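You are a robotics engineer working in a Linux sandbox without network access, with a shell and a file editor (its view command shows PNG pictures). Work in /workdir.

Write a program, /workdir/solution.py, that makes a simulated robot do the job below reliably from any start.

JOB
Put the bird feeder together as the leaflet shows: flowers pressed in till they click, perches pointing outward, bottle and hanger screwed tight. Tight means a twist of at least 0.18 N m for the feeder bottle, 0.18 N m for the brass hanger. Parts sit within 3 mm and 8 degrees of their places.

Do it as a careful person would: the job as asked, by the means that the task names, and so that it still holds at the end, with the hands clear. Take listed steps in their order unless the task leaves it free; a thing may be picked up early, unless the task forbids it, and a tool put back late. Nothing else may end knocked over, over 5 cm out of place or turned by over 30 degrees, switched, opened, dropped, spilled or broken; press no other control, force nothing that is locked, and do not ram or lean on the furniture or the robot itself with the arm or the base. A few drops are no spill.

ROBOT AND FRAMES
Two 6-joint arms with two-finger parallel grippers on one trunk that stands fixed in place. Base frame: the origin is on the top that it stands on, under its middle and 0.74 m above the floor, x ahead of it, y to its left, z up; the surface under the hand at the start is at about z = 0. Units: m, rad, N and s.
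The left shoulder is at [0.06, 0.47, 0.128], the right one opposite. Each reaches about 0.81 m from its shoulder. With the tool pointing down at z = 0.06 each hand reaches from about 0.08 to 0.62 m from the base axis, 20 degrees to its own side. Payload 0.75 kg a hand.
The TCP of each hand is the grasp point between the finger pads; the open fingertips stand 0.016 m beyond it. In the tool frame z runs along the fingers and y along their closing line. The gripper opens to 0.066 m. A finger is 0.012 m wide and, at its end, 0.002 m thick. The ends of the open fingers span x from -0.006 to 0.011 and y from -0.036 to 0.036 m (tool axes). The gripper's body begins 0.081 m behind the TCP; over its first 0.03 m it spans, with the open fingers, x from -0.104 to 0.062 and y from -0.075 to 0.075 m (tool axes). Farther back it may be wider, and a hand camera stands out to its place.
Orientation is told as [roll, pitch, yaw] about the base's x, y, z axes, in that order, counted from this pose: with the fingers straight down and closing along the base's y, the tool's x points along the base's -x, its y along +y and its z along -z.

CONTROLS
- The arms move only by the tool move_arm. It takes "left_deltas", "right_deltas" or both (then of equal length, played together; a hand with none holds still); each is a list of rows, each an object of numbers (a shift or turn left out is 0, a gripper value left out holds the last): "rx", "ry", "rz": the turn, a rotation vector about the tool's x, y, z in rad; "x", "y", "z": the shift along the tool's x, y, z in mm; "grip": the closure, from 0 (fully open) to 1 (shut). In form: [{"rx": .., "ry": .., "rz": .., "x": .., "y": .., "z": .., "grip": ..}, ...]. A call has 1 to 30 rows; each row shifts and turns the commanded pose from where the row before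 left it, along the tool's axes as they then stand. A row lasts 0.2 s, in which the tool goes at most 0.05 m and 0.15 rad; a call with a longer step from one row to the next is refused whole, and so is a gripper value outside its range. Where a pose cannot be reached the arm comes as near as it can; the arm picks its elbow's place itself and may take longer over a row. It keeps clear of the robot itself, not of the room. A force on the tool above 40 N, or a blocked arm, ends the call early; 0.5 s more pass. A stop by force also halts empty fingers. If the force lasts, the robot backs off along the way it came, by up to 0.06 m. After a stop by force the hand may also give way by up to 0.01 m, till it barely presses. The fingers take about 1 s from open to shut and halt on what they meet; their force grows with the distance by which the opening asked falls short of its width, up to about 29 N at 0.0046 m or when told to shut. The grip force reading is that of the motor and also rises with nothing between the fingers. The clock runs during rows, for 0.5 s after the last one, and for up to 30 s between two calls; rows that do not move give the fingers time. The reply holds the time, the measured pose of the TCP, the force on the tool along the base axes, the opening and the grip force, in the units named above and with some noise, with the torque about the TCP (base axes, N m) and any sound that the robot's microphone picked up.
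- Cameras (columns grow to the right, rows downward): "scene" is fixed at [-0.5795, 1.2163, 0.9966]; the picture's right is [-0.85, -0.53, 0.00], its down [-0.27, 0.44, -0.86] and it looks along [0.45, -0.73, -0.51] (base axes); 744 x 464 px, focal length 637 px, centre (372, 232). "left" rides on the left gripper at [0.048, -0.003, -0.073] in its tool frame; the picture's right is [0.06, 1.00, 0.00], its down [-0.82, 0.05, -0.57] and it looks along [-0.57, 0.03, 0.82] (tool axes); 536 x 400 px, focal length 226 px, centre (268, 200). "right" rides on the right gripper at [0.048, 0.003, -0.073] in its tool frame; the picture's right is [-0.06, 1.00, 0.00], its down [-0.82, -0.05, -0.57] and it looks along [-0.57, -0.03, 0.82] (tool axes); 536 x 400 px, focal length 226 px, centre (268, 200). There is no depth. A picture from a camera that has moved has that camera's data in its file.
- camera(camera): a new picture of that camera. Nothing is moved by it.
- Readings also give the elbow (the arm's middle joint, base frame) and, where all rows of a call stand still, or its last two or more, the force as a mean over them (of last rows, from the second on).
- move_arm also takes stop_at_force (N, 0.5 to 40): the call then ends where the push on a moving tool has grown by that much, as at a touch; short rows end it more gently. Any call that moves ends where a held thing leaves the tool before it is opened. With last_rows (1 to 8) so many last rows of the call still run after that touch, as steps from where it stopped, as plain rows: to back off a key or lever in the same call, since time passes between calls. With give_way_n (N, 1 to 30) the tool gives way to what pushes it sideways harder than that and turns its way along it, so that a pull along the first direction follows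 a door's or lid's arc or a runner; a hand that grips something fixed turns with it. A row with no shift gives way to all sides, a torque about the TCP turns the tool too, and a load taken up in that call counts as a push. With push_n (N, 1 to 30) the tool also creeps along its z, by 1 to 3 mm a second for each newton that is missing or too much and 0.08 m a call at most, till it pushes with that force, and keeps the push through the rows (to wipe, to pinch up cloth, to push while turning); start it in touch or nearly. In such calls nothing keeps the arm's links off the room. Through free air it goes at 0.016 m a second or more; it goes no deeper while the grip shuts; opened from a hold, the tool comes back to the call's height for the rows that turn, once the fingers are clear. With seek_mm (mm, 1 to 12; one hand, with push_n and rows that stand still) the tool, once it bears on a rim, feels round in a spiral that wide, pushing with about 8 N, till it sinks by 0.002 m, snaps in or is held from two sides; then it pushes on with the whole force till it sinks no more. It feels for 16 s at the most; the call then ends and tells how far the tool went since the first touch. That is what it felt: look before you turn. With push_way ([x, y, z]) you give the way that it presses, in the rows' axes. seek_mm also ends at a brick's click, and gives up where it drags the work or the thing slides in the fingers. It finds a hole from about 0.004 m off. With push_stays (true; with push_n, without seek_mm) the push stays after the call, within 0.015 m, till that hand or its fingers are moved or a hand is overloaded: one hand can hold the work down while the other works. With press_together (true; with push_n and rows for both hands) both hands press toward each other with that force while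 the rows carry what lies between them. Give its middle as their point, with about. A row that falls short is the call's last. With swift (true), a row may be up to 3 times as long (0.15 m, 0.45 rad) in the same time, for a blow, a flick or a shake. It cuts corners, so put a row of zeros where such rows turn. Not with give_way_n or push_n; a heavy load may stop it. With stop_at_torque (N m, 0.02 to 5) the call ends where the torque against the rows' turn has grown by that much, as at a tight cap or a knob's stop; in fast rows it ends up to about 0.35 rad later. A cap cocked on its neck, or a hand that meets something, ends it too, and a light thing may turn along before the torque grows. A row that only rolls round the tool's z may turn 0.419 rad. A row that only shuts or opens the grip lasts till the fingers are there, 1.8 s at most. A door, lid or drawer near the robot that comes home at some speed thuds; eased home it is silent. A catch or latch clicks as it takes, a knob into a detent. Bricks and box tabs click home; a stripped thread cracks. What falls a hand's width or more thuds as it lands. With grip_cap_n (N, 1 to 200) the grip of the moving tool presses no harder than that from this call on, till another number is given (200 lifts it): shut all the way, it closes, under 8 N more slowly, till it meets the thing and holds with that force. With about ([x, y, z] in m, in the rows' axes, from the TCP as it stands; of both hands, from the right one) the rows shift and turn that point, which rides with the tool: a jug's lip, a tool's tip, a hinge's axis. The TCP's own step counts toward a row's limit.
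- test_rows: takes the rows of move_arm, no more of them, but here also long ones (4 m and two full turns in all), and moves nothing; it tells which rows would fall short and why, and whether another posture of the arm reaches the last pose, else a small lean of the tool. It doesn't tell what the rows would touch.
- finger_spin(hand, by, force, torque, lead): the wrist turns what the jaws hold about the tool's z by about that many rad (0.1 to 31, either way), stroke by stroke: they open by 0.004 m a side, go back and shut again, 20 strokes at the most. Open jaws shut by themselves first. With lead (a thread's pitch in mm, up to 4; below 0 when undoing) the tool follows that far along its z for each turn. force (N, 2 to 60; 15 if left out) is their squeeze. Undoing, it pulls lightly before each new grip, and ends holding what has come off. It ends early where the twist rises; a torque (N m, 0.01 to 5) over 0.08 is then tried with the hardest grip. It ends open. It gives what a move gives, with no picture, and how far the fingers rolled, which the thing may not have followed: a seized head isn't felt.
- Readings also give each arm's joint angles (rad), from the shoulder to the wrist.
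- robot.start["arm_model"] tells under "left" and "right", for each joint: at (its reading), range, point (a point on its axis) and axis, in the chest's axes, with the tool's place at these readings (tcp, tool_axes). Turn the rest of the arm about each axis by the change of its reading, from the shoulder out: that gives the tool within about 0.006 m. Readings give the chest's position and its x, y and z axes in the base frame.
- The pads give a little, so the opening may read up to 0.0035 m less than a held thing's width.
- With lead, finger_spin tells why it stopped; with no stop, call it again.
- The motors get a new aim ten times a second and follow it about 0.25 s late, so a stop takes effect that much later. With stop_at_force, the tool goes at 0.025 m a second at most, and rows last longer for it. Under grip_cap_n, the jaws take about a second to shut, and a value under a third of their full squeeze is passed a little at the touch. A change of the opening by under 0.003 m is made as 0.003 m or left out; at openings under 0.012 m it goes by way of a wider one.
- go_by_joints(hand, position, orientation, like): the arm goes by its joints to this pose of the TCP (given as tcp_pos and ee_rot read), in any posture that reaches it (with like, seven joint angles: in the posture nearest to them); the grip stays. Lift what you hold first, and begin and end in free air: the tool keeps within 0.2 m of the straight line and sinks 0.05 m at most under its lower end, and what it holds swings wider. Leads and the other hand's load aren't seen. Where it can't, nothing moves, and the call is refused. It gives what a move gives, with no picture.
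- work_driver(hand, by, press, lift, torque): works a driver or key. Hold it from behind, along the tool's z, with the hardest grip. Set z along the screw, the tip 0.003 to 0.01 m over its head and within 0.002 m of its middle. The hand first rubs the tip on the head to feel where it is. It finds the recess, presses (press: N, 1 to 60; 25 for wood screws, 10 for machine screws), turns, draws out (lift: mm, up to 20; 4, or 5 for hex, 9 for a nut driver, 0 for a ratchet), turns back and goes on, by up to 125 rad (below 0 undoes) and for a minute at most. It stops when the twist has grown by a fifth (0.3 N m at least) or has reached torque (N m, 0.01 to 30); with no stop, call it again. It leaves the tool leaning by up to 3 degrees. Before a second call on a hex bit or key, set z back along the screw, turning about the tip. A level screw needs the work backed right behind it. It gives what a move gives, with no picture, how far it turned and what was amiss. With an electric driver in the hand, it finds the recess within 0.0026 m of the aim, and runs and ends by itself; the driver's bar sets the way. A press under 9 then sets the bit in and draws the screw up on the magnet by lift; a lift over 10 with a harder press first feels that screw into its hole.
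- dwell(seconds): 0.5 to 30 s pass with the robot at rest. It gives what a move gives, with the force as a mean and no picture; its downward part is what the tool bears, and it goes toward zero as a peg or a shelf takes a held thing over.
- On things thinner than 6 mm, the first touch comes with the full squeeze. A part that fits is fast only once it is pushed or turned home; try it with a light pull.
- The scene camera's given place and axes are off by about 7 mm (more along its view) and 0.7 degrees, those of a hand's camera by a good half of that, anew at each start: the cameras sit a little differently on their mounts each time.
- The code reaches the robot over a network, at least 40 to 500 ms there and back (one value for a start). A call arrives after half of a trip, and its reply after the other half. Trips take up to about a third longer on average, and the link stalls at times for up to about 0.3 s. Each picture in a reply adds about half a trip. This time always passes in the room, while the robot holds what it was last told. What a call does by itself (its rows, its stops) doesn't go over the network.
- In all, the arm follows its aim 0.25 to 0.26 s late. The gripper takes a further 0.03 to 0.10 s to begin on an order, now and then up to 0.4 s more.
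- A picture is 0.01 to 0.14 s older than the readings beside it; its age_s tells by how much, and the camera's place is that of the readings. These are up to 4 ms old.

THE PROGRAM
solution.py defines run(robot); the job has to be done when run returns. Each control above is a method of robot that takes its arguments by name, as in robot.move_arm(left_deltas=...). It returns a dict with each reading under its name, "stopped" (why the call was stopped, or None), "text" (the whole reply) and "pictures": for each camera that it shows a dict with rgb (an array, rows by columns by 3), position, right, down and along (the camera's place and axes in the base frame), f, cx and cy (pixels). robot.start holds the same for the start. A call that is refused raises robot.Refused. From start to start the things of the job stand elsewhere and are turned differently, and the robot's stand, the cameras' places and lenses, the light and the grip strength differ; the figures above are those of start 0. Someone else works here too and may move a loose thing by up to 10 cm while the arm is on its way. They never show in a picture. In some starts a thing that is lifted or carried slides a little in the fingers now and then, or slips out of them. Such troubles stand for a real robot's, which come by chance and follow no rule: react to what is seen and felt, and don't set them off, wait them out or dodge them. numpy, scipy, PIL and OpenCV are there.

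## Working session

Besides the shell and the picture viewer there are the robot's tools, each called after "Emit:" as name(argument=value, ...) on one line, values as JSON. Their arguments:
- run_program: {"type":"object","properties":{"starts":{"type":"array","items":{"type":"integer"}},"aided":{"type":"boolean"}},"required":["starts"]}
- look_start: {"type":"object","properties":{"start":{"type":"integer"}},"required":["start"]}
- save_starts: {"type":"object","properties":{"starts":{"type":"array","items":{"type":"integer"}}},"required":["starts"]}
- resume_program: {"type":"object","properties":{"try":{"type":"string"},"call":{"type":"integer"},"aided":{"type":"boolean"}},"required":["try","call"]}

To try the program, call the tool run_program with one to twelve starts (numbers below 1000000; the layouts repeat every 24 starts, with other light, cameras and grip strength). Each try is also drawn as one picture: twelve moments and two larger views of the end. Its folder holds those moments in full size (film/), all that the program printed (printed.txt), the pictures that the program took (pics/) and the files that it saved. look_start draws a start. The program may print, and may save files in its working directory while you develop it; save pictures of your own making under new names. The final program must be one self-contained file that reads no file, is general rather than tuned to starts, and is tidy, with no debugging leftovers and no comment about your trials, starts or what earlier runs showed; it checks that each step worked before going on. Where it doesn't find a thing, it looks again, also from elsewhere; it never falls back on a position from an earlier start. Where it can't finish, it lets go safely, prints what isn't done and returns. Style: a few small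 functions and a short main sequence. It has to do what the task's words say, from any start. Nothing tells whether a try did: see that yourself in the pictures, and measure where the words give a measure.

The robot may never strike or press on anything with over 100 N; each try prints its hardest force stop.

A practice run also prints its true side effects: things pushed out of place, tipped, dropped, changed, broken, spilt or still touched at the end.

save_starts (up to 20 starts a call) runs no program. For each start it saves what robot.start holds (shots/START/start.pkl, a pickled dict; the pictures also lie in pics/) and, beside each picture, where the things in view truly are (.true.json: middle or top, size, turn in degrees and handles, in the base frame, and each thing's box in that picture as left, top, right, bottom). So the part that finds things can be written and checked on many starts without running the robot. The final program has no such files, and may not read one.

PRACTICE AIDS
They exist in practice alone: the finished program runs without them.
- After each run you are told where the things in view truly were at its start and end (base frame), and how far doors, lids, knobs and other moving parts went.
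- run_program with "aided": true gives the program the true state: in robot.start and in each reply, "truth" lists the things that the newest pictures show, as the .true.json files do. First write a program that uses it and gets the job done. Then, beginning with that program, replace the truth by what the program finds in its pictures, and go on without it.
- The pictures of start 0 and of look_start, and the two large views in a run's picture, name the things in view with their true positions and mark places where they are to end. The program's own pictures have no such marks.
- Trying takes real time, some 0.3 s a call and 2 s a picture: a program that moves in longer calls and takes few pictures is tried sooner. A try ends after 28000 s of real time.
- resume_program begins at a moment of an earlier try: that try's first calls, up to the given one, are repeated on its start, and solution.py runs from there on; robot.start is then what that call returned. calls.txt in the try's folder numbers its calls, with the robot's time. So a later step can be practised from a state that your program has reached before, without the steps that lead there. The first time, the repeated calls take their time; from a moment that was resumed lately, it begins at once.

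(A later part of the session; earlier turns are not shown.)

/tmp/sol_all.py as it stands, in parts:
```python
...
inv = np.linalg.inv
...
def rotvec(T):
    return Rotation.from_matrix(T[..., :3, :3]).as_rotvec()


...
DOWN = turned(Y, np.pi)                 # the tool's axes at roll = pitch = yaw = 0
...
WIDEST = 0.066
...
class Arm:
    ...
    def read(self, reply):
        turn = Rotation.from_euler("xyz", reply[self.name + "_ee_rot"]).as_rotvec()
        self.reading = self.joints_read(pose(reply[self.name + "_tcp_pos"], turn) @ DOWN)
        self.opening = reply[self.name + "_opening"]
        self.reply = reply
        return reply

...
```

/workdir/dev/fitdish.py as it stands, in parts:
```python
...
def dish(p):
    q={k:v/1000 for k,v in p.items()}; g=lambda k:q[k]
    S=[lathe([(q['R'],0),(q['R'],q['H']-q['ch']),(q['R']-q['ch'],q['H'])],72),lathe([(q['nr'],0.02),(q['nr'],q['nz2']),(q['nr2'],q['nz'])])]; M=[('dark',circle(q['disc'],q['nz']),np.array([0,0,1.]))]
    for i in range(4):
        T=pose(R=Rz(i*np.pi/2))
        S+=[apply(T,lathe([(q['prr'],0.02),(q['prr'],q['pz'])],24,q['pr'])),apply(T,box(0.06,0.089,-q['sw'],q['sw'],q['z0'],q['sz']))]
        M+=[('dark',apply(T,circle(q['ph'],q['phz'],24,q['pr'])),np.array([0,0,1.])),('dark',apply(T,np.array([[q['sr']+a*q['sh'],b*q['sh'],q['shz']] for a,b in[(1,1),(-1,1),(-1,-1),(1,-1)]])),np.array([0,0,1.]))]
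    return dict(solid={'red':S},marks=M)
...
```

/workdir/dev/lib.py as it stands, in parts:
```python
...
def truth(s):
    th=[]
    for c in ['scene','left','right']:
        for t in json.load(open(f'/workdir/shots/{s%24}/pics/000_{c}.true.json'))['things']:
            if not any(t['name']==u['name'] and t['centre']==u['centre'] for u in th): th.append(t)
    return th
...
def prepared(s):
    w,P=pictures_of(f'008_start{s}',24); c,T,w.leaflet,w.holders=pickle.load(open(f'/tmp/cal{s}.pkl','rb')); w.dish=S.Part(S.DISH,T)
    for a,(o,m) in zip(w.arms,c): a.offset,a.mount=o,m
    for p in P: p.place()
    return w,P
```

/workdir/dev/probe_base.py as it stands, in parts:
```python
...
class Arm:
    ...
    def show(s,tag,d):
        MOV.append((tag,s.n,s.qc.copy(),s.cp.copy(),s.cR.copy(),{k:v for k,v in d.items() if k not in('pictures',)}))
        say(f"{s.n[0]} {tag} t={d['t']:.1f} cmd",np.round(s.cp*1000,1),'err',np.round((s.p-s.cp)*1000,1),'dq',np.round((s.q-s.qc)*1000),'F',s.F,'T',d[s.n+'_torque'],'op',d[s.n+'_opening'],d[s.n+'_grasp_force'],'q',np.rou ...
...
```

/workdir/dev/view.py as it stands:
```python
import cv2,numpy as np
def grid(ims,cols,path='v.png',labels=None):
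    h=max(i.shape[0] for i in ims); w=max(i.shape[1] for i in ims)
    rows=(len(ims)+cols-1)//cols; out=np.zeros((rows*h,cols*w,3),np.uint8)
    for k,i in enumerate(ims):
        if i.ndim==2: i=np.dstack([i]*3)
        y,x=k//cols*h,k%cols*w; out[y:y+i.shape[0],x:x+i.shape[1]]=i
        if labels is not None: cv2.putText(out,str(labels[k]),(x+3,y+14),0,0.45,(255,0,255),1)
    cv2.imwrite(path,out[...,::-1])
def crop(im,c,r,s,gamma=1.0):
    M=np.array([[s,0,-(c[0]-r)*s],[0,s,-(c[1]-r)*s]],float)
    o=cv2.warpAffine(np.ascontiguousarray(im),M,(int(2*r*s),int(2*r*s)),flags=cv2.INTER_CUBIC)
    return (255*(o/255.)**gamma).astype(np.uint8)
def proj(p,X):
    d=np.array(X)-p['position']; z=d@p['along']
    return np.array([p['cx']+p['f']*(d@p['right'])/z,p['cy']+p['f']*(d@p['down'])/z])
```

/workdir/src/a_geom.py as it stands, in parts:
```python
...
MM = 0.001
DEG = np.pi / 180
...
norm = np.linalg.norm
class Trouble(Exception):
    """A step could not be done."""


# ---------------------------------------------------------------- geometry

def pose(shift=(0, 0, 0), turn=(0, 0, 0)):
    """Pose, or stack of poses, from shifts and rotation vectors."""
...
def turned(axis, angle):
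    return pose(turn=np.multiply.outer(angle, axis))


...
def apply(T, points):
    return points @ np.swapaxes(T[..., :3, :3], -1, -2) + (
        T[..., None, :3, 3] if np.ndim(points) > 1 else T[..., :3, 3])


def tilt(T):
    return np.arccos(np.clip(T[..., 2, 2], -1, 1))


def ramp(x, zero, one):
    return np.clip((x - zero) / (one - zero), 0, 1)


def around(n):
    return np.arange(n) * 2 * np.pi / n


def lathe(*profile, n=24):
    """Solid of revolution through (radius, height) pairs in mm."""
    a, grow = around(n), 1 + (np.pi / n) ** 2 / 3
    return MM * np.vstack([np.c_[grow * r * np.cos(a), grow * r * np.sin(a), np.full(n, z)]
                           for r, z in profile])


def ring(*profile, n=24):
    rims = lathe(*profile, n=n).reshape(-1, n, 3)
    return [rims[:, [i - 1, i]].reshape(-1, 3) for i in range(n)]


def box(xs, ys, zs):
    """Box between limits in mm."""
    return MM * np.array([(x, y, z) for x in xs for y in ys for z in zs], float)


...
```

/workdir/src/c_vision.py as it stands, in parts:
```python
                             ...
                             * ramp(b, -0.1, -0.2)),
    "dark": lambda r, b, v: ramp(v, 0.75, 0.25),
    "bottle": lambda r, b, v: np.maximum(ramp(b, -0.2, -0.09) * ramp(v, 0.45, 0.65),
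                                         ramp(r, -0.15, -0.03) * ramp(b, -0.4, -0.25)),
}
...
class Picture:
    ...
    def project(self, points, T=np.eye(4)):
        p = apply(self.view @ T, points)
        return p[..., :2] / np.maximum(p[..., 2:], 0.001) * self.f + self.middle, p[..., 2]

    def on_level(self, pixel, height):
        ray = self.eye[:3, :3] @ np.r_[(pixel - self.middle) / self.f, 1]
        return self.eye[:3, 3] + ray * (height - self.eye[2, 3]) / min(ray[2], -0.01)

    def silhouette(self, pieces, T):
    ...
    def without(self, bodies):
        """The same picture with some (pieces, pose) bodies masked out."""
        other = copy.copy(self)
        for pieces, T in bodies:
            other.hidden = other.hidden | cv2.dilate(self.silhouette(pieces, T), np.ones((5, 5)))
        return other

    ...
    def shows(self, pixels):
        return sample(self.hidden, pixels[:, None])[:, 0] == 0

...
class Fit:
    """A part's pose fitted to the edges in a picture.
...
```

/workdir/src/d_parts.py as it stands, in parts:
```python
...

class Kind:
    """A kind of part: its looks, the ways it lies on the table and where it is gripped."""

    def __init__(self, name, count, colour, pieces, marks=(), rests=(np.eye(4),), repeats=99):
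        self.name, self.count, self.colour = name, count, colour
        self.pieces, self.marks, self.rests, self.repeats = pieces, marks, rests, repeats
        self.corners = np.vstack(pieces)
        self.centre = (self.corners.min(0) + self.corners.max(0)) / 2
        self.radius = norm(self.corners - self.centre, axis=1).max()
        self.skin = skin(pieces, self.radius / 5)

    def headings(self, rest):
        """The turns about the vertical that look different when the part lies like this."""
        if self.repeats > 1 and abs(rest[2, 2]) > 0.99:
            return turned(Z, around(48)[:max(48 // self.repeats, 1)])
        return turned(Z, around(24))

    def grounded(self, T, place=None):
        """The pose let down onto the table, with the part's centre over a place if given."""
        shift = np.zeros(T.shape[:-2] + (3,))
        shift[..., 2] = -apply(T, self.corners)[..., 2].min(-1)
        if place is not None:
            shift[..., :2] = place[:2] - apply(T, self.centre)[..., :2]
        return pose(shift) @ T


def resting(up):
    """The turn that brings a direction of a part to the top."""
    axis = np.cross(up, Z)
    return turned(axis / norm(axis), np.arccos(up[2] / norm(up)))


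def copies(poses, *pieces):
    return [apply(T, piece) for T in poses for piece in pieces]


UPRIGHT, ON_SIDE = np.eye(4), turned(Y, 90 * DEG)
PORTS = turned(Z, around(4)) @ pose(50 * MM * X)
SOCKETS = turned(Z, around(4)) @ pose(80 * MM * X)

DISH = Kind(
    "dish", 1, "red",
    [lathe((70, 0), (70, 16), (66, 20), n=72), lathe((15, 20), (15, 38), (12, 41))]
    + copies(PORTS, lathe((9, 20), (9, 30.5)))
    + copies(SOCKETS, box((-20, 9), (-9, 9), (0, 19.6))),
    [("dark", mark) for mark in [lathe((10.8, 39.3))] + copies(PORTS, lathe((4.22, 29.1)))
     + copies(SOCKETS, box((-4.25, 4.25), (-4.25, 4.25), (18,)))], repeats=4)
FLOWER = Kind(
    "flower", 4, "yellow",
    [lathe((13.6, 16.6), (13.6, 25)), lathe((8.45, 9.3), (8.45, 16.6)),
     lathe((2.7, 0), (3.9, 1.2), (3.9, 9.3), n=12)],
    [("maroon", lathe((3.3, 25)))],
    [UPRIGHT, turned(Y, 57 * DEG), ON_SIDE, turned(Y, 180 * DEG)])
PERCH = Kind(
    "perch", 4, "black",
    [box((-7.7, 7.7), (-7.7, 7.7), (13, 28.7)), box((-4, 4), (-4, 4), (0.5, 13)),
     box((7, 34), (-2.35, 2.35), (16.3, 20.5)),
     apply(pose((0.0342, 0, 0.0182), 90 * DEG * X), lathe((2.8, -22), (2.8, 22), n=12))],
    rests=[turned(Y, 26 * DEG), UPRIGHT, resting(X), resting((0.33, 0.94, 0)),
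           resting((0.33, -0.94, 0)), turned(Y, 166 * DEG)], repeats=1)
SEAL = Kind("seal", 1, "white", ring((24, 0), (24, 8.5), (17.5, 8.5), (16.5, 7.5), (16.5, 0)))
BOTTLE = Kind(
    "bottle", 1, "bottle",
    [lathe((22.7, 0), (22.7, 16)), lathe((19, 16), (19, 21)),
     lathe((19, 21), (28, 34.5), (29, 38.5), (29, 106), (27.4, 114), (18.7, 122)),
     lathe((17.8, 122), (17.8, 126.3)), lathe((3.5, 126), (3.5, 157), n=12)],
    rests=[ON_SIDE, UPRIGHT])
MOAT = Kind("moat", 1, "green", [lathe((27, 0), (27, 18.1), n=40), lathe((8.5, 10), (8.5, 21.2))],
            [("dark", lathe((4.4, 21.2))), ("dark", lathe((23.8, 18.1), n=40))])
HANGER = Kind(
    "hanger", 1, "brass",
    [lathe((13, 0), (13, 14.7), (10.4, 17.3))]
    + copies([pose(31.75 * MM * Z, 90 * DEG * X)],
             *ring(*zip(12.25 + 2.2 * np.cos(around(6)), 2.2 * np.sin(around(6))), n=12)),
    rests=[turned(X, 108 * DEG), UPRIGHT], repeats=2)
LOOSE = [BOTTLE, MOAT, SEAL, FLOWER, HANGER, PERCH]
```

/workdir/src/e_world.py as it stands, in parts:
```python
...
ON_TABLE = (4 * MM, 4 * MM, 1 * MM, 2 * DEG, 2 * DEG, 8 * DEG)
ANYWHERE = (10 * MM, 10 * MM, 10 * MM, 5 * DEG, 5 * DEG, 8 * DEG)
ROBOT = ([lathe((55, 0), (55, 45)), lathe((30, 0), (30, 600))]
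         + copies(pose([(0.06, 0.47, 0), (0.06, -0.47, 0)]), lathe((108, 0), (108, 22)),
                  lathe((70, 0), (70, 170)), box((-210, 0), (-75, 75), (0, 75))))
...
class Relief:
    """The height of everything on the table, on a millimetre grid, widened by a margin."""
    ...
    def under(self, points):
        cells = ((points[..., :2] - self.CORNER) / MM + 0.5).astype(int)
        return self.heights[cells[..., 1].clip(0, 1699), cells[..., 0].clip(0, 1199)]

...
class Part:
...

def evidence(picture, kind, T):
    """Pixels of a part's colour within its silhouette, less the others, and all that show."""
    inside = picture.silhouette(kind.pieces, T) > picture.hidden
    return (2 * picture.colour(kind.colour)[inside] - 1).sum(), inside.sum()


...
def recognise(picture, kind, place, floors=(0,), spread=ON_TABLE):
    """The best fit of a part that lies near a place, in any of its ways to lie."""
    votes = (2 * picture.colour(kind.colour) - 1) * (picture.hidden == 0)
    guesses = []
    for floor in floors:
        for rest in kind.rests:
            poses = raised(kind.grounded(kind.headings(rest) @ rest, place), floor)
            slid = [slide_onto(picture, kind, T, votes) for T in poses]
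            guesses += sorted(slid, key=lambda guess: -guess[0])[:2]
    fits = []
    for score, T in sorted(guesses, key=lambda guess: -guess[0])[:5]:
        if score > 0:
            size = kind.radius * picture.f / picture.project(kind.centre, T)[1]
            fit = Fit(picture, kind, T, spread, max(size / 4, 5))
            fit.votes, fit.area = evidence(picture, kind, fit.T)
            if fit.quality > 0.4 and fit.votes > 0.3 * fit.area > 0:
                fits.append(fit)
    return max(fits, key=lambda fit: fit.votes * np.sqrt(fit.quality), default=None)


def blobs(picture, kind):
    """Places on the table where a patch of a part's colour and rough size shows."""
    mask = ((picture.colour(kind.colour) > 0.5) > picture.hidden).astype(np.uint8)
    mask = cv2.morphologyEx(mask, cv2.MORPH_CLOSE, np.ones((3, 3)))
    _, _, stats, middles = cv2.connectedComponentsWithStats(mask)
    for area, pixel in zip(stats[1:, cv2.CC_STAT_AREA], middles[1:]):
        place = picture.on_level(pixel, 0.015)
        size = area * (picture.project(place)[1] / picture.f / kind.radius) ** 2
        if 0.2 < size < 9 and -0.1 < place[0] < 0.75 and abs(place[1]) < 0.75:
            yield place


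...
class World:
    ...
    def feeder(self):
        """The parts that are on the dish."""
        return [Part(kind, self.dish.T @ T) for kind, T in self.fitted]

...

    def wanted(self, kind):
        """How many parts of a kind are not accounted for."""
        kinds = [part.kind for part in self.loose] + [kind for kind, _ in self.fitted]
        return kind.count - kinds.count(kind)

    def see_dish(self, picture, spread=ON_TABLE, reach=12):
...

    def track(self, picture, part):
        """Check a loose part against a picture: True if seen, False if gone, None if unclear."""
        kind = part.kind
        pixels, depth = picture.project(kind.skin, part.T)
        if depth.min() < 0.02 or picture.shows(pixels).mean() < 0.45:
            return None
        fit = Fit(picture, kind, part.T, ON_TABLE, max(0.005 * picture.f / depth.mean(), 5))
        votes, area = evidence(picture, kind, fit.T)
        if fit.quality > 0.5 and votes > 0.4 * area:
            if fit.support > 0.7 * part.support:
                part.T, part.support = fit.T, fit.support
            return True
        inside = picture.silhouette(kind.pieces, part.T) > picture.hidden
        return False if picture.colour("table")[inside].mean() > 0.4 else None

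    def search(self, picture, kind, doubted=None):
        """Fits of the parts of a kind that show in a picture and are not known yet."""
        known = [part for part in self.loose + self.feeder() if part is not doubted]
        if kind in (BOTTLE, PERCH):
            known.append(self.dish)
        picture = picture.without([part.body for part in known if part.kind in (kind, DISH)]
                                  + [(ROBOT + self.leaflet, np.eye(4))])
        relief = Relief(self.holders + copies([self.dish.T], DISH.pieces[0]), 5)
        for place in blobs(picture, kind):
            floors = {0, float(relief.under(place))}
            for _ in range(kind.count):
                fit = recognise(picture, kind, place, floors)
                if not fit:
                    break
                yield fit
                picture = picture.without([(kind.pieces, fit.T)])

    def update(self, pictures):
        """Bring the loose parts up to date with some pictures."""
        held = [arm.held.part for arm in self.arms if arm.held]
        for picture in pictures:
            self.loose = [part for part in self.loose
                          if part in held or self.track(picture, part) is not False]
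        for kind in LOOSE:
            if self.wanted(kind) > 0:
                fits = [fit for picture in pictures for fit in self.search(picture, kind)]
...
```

View /workdir/v.png

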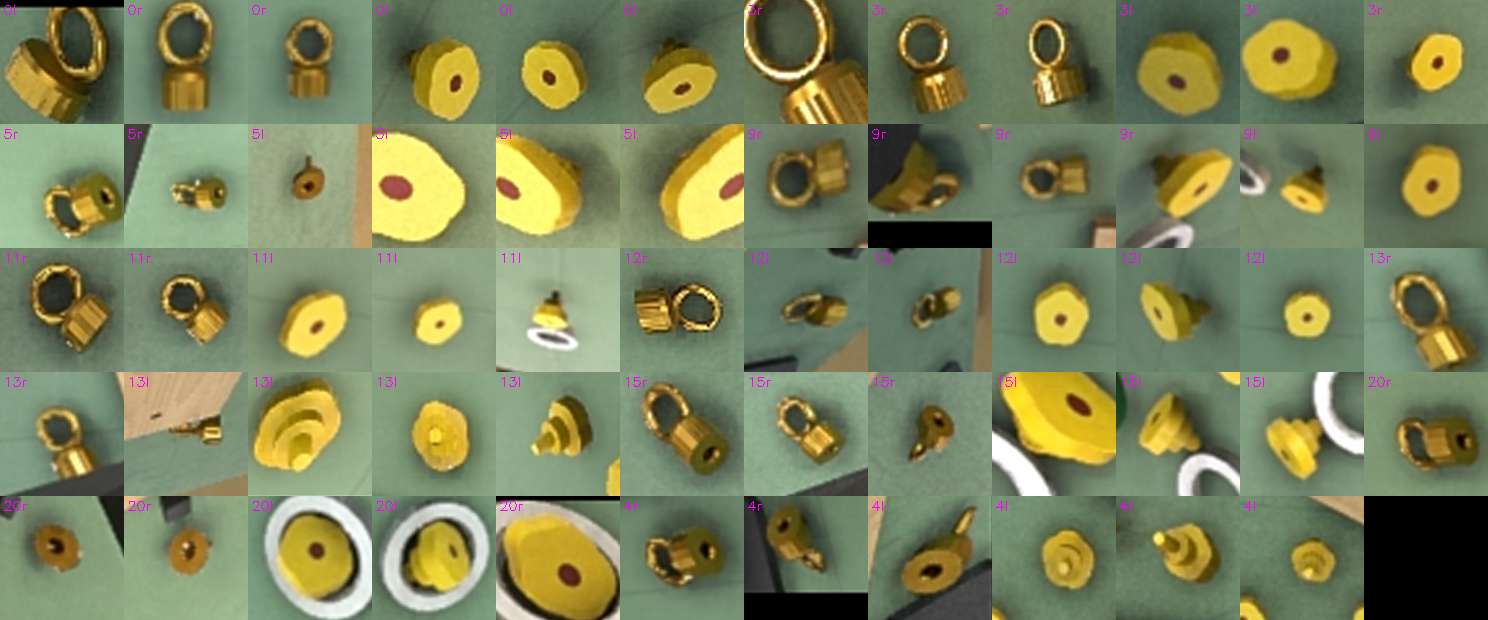

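```bash
cd /workdir; python - <<'EOF'
p='src/a_geom.py'; s=open(p).read()
s=s.replace('''    """A step could not be done."""
''','''    """A step could not be done."""


class Setback(Trouble):
    """One try at a step failed; it may be tried again."""
''')
open(p,'w').write(s)

p='src/c_vision.py'; s=open(p).read()
s=s.replace('''    "dark": lambda r, b, v: ramp(v, 0.75, 0.25),
''','''    "dark": lambda r, b, v: ramp(v, 0.75, 0.25),
    "brightness": lambda r, b, v: v,
''')
open(p,'w').write(s)

p='src/d_parts.py'; s=open(p).read()
s=s.replace('''class Kind:
    """A kind of part: its looks, the ways it lies on the table and where it is gripped."""

    def __init__(self, name, count, colour, pieces, marks=(), rests=(np.eye(4),), repeats=99):
        self.name, self.count, self.colour = name, count, colour
        self.pieces, self.marks, self.rests, self.repeats = pieces, marks, rests, repeats
''','''UPRIGHT, ON_SIDE = np.eye(4), turned(Y, 90 * DEG)
PAD = np.array([3, 0, 12]) * MM         # where the fingers bear on a part, in the tool's axes
GAP = 6 * MM                            # room beside each finger before it closes


class Grasp:
    """A pose of the tool in a part's axes, with how unwelcome it is and if it serves to fit it."""

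    def __init__(self, T, width, cost, fits):
        self.T, self.width, self.cost, self.fits = T, width, cost, fits
        self.opening = min(width + 2 * GAP, WIDEST)


def grasps(height, width, leans, spins=around(12), cost=0, fits=True, shift=(0, 0, 0)):
    """Grasps across a part's axis: from the top, or leaning about the closing line (mm, degrees)."""
    return [Grasp(pose(height * MM * Z, spin * Z) @ turned(Y, lean * DEG) @ DOWN
                  @ pose(np.array(shift) * MM - PAD), width * MM, cost, fits)
            for spin in spins for lean in leans]


class Kind:
    """A kind of part: its looks, the ways it lies or may be put down, and its grasps."""

    def __init__(self, name, count, colour, pieces, grasps, marks=(), rests=(UPRIGHT,),
                 stands=(UPRIGHT,), repeats=99, brightness=(0, 9), squeeze=200):
        self.name, self.count, self.colour, self.brightness = name, count, colour, brightness
        self.pieces, self.marks, self.repeats = pieces, marks, repeats
        self.rests, self.stands, self.grasps, self.squeeze = rests, stands, grasps, squeeze
''')
i=s.index("UPRIGHT, ON_SIDE = np.eye(4), turned(Y, 90 * DEG)\nPORTS")
s=s[:i]+'''PORTS = turned(Z, around(4)) @ pose(50 * MM * X)
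SOCKETS = turned(Z, around(4)) @ pose(80 * MM * X)
FLIPS, CROSSWISE = around(2), around(2) + 90 * DEG
ON_AXIS, SHALLOW = (3, 0, 0), (0, 0, -3)

DISH = Kind(
    "dish", 1, "red",
    [lathe((70, 0), (70, 16), (66, 20), n=72), lathe((15, 20), (15, 38), (12, 41))]
    + copies(PORTS, lathe((9, 20), (9, 30.5)))
    + copies(SOCKETS, box((-20, 9), (-9, 9), (0, 19.6))),
    grasps(32, 30, range(-45, 46, 15), around(8)),
    [("dark", mark) for mark in [lathe((10.8, 39.3))] + copies(PORTS, lathe((4.22, 29.1)))
     + copies(SOCKETS, box((-4.25, 4.25), (-4.25, 4.25), (18,)))], repeats=4)
FLOWER = Kind(
    "flower", 4, "yellow",
    [lathe((13.6, 16.6), (13.6, 25)), lathe((8.45, 9.3), (8.45, 16.6)),
     lathe((2.7, 0), (3.9, 1.2), (3.9, 9.3), n=12)],
    grasps(21, 27, range(-45, 46, 15)) + grasps(21, 27, (-30, 0, 30), cost=2, shift=SHALLOW)
    + grasps(13, 17, (-135, -120, -90, 90, 120, 135), around(6), 1, False),
    [("maroon", lathe((3.3, 25)))],
    [UPRIGHT, turned(Y, 57 * DEG), ON_SIDE, turned(Y, 180 * DEG)],
    [UPRIGHT, turned(Y, 80 * DEG)], brightness=(0.93, 9))
PERCH = Kind(
    "perch", 4, "black",
    [box((-7.7, 7.7), (-7.7, 7.7), (13, 28.7)), box((-4, 4), (-4, 4), (0.5, 13)),
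     box((7, 34), (-2.35, 2.35), (16.3, 20.5)),
     apply(pose((0.0342, 0, 0.0182), 90 * DEG * X), lathe((2.8, -22), (2.8, 22), n=12))],
    grasps(21, 15.6, range(-135, 136, 15), FLIPS)
    + grasps(27, 15.6, (-55, -45, 45, 55), CROSSWISE, 2),
    rests=[turned(Y, 26 * DEG), UPRIGHT, resting(X), resting((0.33, 0.94, 0)),
           resting((0.33, -0.94, 0)), turned(Y, 166 * DEG)],
    stands=[turned(Y, 26 * DEG), resting(X)], repeats=1)
SEAL = Kind(
    "seal", 1, "white", ring((24, 0), (24, 8.5), (17.5, 8.5), (16.5, 7.5), (16.5, 0)),
    grasps(5.5, 48, (-15, 0, 15), around(24)) + grasps(7, 48, (-30, 30), around(24), 1), squeeze=6)
BOTTLE = Kind(
    "bottle", 1, "bottle",
    [lathe((22.7, 0), (22.7, 16)), lathe((19, 16), (19, 21)),
     lathe((19, 21), (28, 34.5), (29, 38.5), (29, 106), (27.4, 114), (18.7, 122)),
     lathe((17.8, 122), (17.8, 126.3)), lathe((3.5, 126), (3.5, 157), n=12)],
    grasps(98, 58, [0], shift=ON_AXIS) + grasps(90, 58, (-60, -50, -40, 40, 50, 60), fits=False),
    rests=[ON_SIDE, UPRIGHT])
MOAT = Kind(
    "moat", 1, "green", [lathe((27, 0), (27, 18.1), n=40), lathe((8.5, 10), (8.5, 21.2))],
    grasps(11, 54, range(-30, 31, 15)),
    [("dark", lathe((4.4, 21.2))), ("dark", lathe((23.8, 18.1), n=40))], squeeze=15)
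HANGER = Kind(
    "hanger", 1, "brass",
    [lathe((13, 0), (13, 14.7), (10.4, 17.3))]
    + copies([pose(31.75 * MM * Z, 90 * DEG * X)],
             *ring(*zip(12.25 + 2.2 * np.cos(around(6)), 2.2 * np.sin(around(6))), n=12)),
    grasps(9.5, 26, [0], FLIPS, shift=ON_AXIS)
    + grasps(9, 26, (-65, -55, 55, 65), around(4), fits=False),
    rests=[turned(X, 108 * DEG), UPRIGHT], stands=[UPRIGHT, turned(X, 15 * DEG)], repeats=2,
    brightness=(0, 1.1))
LOOSE = [BOTTLE, MOAT, SEAL, FLOWER, HANGER, PERCH]


'''
open(p,'w').write(s)

p='src/e_world.py'; s=open(p).read()
s=s.replace('''def evidence(picture, kind, T):
    """Pixels of a part's colour within its silhouette, less the others, and all that show."""
    inside = picture.silhouette(kind.pieces, T) > picture.hidden
    return (2 * picture.colour(kind.colour)[inside] - 1).sum(), inside.sum()
''','''def merit(fit, kind):
    """How strongly colour and edges speak for a fit; 0 if they do not."""
    picture = fit.picture
    inside = picture.silhouette(kind.pieces, fit.T) > picture.hidden
    colour = picture.colour(kind.colour)[inside]
    if fit.quality < 0.42 or not inside.any() or colour.mean() < 1 - 0.7 * fit.quality:
        return 0
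    return max((colour - 0.4).sum() * fit.quality, 0)
''')
s=s.replace('''            fit.votes, fit.area = evidence(picture, kind, fit.T)
            if fit.quality > 0.4 and fit.votes > 0.3 * fit.area > 0:
                fits.append(fit)
    return max(fits, key=lambda fit: fit.votes * np.sqrt(fit.quality), default=None)
''','''            fit.merit = merit(fit, kind)
            fits += [fit] if fit.merit else []
    return max(fits, key=lambda fit: fit.merit, default=None)
''')
s=s.replace('''    _, _, stats, middles = cv2.connectedComponentsWithStats(mask)
    for area, pixel in zip(stats[1:, cv2.CC_STAT_AREA], middles[1:]):
        place = picture.on_level(pixel, 0.015)
        size = area * (picture.project(place)[1] / picture.f / kind.radius) ** 2
        if 0.2 < size < 9 and -0.1 < place[0] < 0.75 and abs(place[1]) < 0.75:
            yield place
''','''    n, labels, stats, middles = cv2.connectedComponentsWithStats(mask)
    for label in range(1, n):
        place = picture.on_level(middles[label], 0.015)
        scale = picture.project(place)[1] / picture.f / kind.radius
        if (0.2 < stats[label, cv2.CC_STAT_AREA] * scale ** 2 < 9
                and 0 < place[0] < 0.75 and abs(place[1]) < 0.75):
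            brightness = np.median(picture.colour("brightness")[labels == label])
            if kind.brightness[0] < brightness < kind.brightness[1]:
                yield place
''')
i=s.index("    def track(self")
s=s[:i]+'''    def track(self, picture, part):
        """Check a loose part against a picture: True if seen, False if gone, None if unclear."""
        kind = part.kind
        pixels, depth = picture.project(kind.skin, part.T)
        if depth.min() < 0.02 or picture.shows(pixels).mean() < 0.45:
            return None
        fit = Fit(picture, kind, part.T, ON_TABLE, max(0.007 * picture.f / depth.mean(), 5))
        if merit(fit, kind):
            if fit.support > 0.7 * part.support:
                part.T, part.support = fit.T, fit.support
            return True
        inside = picture.silhouette(kind.pieces, part.T) > picture.hidden
        return False if picture.colour(kind.colour)[inside].mean() < 0.45 else None

    def search(self, picture, kind):
        """Fits of the parts of a kind that show in a picture and are not known yet."""
        known = self.loose + self.feeder() + [self.dish]
        picture = picture.without([part.body for part in known] + [(ROBOT + self.leaflet, UPRIGHT)])
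        relief = Relief(self.holders + copies([self.dish.T], DISH.pieces[0]), 5)
        for place in blobs(picture, kind):
            floors = {0, float(relief.under(place))}
            for _ in range(kind.count):
                fit = recognise(picture, kind, place, floors)
                if not fit or fit.support < 15:
                    break
                yield fit
                picture = picture.without([(kind.pieces, fit.T)])

    def update(self, pictures):
        """Bring the loose parts up to date with some pictures; gives the newly found ones."""
        held = [arm.held.part for arm in self.arms if arm.held]
        for picture in pictures:
            self.loose = [part for part in self.loose
                          if part in held or self.track(picture, part) is not False]
        found = []
        for kind in LOOSE:
            if [fitted for fitted, _ in self.fitted].count(kind) < kind.count:
                fits = [fit for picture in pictures for fit in self.search(picture, kind)]
                for fit in sorted(fits, key=lambda fit: -fit.merit):
                    new = Part(kind, fit.T, fit.support)
                    if all(norm(part.place - new.place) > kind.radius
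                           for part in self.loose if part.kind is kind):
                        self.loose.append(new)
                        found.append(new)
        return found


'''
open(p,'w').write(s)
EOF
cat > dev/evs.py <<'EOF'
from lib import *; from sol import *
import time
for s in map(int,sys.argv[1:]):
    w,P=prepared(s); t2=time.process_time(); w.update(P)
    print('==',s,[w.wanted(k) for k in LOOSE],'cpu %.0f'%(time.process_time()-t2))
    th=truth(s); o=[]
    for p in w.loose:
        c=[t for t in th if t['name'].endswith(p.kind.name)]
        t=min(c,key=lambda t:norm(t['centre']-p.place)) if c else None
        e=norm(p.place-t['centre'])*1000 if t else 999
        o.append('%s %s t%.0f/%s s%.0f'%(p.kind.name[:2],'%.0f'%e if e<25 else (p.place*1000).round(),tilt(p.T)/DEG,t and t['tilt'],p.support))
    print('; '.join(o))
EOF
cd dev; (python evs.py 0 3 5 9 11 > /tmp/o1 2>&1 & python evs.py 12 13 15 20 4 > /tmp/o2 2>&1; wait); cat /tmp/o1 /tmp/o2
```

```text
== 0 [-2, 0, 0, -1, 0, 0] cpu 23
bo 3 t88/90 s93; bo [429. 658.  29.] t90/90 s33; bo [ 331. -169.   47.] t90/90 s20; mo 2 t1/0 s152; se 2 t1/0 s55; fl 2 t1/0 s39; fl 3 t0/0 s57; fl 3 t0/0 s45; fl 3 t0/0 s23; fl [ 508. -239.   12.] t180/0 s15; ha 6 t108/108 s26; pe 4 t26/26 s77; pe 9 t26/26 s28; pe 4 t26/26 s40; pe [  69. -258.    8.] t26/26 s37
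== 3 [0, 0, 0, 0, 0, 0] cpu 16
bo 4 t90/90 s65; mo 5 t1/0 s96; se 7 t1/0 s73; fl 2 t0/0 s51; fl 0 t0/0 s31; fl 5 t57/0 s28; fl 6 t0/0 s24; ha 2 t110/108 s59; pe 3 t26/26 s42; pe 0 t26/26 s52; pe 2 t26/26 s45; pe 2 t26/26 s48
== 5 [0, 0, 0, 0, 0, 0] cpu 17
bo 3 t90/90 s68; mo 2 t1/0 s78; se 2 t0/0 s100; fl 5 t0/0 s50; fl 5 t0/0 s41; fl 6 t0/0 s25; fl 5 t0/0 s21; ha 13 t109/108 s39; pe 9 t25/26 s68; pe 13 t91/90 s39; pe 12 t26/26 s43; pe 11 t26/26 s38
== 9 [-2, 0, 0, 0, 0, 0] cpu 24
bo 5 t90/90 s82; bo [380. 704.  29.] t90/90 s28; bo [ 256. -128.   29.] t90/90 s21; mo 4 t1/0 s89; se 6 t0/0 s107; fl 6 t0/0 s53; fl 6 t0/0 s49; fl 7 t0/0 s49; fl 6 t0/0 s36; ha 6 t108/108 s20; pe 6 t2/8 s53; pe 7 t26/26 s50; pe 6 t25/26 s55; pe 6 t26/26 s51
== 11 [0, 0, 0, 0, 0, 0] cpu 18
bo 3 t89/90 s77; mo 4 t1/0 s78; se 5 t0/0 s64; fl 2 t0/0 s28; fl 5 t0/0 s26; fl 4 t0/0 s32; fl 15 t57/0 s25; ha 4 t108/108 s42; pe 1 t27/26 s55; pe 5 t26/26 s42; pe 4 t26/26 s42; pe 4 t26/26 s37
== 12 [-1, 0, 0, -1, 0, 0] cpu 20
bo 3 t90/90 s56; bo [495.  95.  30.] t89/90 s35; mo 2 t1/0 s70; se 1 t0/0 s68; fl 2 t0/0 s48; fl 3 t0/0 s51; fl 10 t57/0 s18; fl 3 t0/0 s23; fl 12 t180/0 s17; ha 2 t108/108 s53; pe 0 t26/26 s58; pe 2 t25/26 s45; pe 2 t26/26 s53; pe 2 t26/26 s42
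== 13 [0, 0, 0, 0, 0, 0] cpu 17
bo 7 t88/90 s75; mo 2 t1/0 s77; se 4 t1/0 s76; fl 4 t0/0 s43; fl 4 t180/180 s36; fl 5 t0/0 s40; fl 1 t0/0 s33; ha 5 t108/108 s50; pe 5 t26/26 s91; pe 5 t27/26 s52; pe 4 t26/26 s45; pe 4 t26/26 s42
== 15 [-1, 0, 0, 0, 0, 0] cpu 23
bo 4 t90/90 s48; bo [466. 658.  29.] t90/90 s31; mo 3 t1/0 s84; se 3 t2/0 s80; fl 3 t57/57 s41; fl 2 t0/0 s34; fl 4 t0/0 s27; fl 6 t0/0 s25; ha 5 t108/108 s48; pe 2 t27/26 s82; pe 3 t26/26 s55; pe 3 t26/26 s51; pe 3 t26/26 s41
== 20 [0, 0, 0, 1, 0, -1] cpu 19
bo 4 t88/90 s57; mo 3 t1/0 s87; se 3 t0/0 s101; fl 3 t0/0 s61; fl 4 t0/0 s40; fl 2 t0/0 s23; ha 5 t108/108 s40; pe 1 t26/26 s46; pe 5 t26/26 s46; pe 11 t166/0 s43; pe [ 356. -270.   32.] t0/0 s32; pe 5 t26/26 s40
== 4 [-1, -1, 0, -1, 0, -10] cpu 26
bo 11 t91/90 s69; bo [422. 678.  29.] t90/90 s30; mo 11 t1/0 s50; mo [ 69. 306.  11.] t0/0 s29; se 10 t2/0 s96; fl 14 t1/0 s41; fl 6 t0/0 s31; fl 5 t180/180 s27; fl 8 t57/0 s16; fl 10 t0/0 s24; ha 12 t108/108 s32; pe [163.  53.   8.] t26/90 s37; pe [ 274. -172.   40.] t90/90 s36; pe 8 t26/26 s30; pe 2 t90/90 s33; pe [123. 120.  14.] t0/90 s26; pe [ 283. -151.   14.] t0/90 s28; pe [ 124. -224.   33.] t89/90 s26; pe 4 t26/26 s45; pe [158. 112.  12.] t166/90 s19; pe 5 t90/90 s44; pe [ 153. -187.   15.] t89/90 s20; pe [441. 214.  32.] t0/26 s23; pe [ 419. -211.   22.] t90/26 s25; pe [ 426. -248.   22.] t90/26 s17
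```

```bash
cd /workdir; python - <<'EOF'
p='src/e_world.py'; s=open(p).read()
i=s.index("    def update(self")
s=s[:i]+'''    def update(self, pictures):
        """Bring the loose parts up to date with some pictures; gives the newly found ones."""
        held = [arm.held.part for arm in self.arms if arm.held]
        for picture in pictures:
            self.loose = [part for part in self.loose
                          if part in held or self.track(picture, part) is not False]
        known = list(self.loose)
        for kind in filter(self.lacks, LOOSE):
            fits = [fit for picture in pictures for fit in self.search(picture, kind)]
            parts = [part for part in self.loose if part.kind is kind]
            for fit in sorted(fits, key=lambda fit: -fit.merit):
                new = Part(kind, fit.T, fit.support)
                if all(norm(part.place - new.place) > kind.radius for part in parts):
                    parts.append(new)
            parts.sort(key=lambda part: (part not in held, -part.support))
            self.loose = [part for part in self.loose if part.kind is not kind]
            self.loose += parts[:self.lacks(kind)]
        return [part for part in self.loose if part not in known]


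'''
s=s.replace('''    def wanted(self, kind):
        """How many parts of a kind are not accounted for."""
        kinds = [part.kind for part in self.loose] + [kind for kind, _ in self.fitted]
        return kind.count - kinds.count(kind)
''','''    def lacks(self, kind):
        """How many parts of a kind the feeder still lacks."""
        return kind.count - [fitted for fitted, _ in self.fitted].count(kind)
''')
s=s.replace("and 0 < place[0] < 0.75 and abs(place[1]) < 0.75):","and 0 < place[0] < 0.75 and abs(place[1]) < 0.68):")
open(p,'w').write(s)
EOF
sed -i 's/\[w.wanted(k) for k in LOOSE\]/[k.count-sum(p.kind is k for p in w.loose) for k in LOOSE]/' dev/evs.py
cat > /tmp/c.py <<'EOF'
import sys; sys.path.insert(0,'/workdir/dev')
from lib import *; from sol import *
for s in (0,3,5,9,11,12,13,15,20,4):
    w,P=prepared(s); o=[]
    for p in P[10:]:
        f=Fit(p,DISH,w.dish.T,ANYWHERE,8,w.dish.T); m=inv(w.dish.T)@f.T
        o.append('%.1f/%.1f'%(norm(m[:3,3])*1000,norm(rotvec(m))/DEG) if f.quality>.45 else 'q%.1f'%f.quality)
    print(s,*o)
EOF
python /tmp/c.py
```

```text
0 0.4/0.1 0.5/0.4 0.2/0.1 0.4/0.2 0.4/0.5 0.6/0.2 0.5/0.2 0.8/0.2 0.4/0.2 1.2/0.6 0.9/0.3 0.2/0.5 0.4/0.2 0.5/0.4
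3 0.2/0.1 0.1/0.3 0.5/0.3 0.3/0.1 0.4/0.4 0.4/0.1 0.3/0.5 1.3/0.3 0.4/0.3 1.1/0.6 0.3/0.6 0.5/0.3 2.6/0.3 0.6/0.7
5 0.7/0.5 0.4/0.2 0.4/0.3 0.5/0.4 0.7/0.5 0.9/0.3 0.5/0.1 0.5/0.1 0.4/0.2 0.6/0.4 0.7/0.4 0.9/0.1 0.2/0.3 2.0/0.4
9 0.6/0.4 0.5/0.4 0.4/0.4 0.9/0.1 0.4/0.4 0.3/0.3 0.4/0.3 0.4/0.3 0.7/0.3 0.3/0.3 0.7/0.1 0.5/0.2 0.3/0.1 0.9/0.4
11 0.8/0.5 0.5/0.3 0.3/0.3 0.8/0.3 0.7/0.5 0.4/0.5 0.7/0.4 1.4/0.1 0.5/0.5 0.3/0.3 0.7/0.4 1.1/0.1 0.2/0.0 0.6/0.4
12 0.7/0.2 2.2/0.3 0.6/0.3 0.5/0.2 0.1/0.1 0.9/0.3 0.1/0.4 0.2/0.3 0.3/0.4 0.3/0.4 0.2/0.3 0.2/0.5 0.2/0.3 0.7/0.7
13 0.9/0.3 0.2/0.4 1.2/0.2 0.3/0.3 0.1/0.1 1.2/0.3 0.4/0.5 0.7/0.4 0.3/0.6 0.3/0.4 0.5/0.3 1.1/0.5 0.7/0.3 0.5/0.4
15 0.4/0.2 0.2/0.3 0.5/0.3 1.1/0.4 1.3/0.2 0.8/0.4 0.2/0.2 0.7/0.3 1.3/0.7 0.4/0.8 0.6/0.9 0.6/0.6 0.5/0.5 0.6/0.3
20 0.6/0.3 0.4/0.3 1.4/0.2 0.6/0.4 1.0/0.3 0.2/0.4 0.2/0.4 0.2/0.4 0.1/0.3 0.9/0.5 0.8/0.5 0.7/0.3 0.5/0.3 0.7/0.6
4 q0.0 q0.0 q0.0 q0.0 q0.0 q0.0 q0.0 q0.0 q0.0 q0.0 q0.0 q0.0 q0.0 q0.0
```

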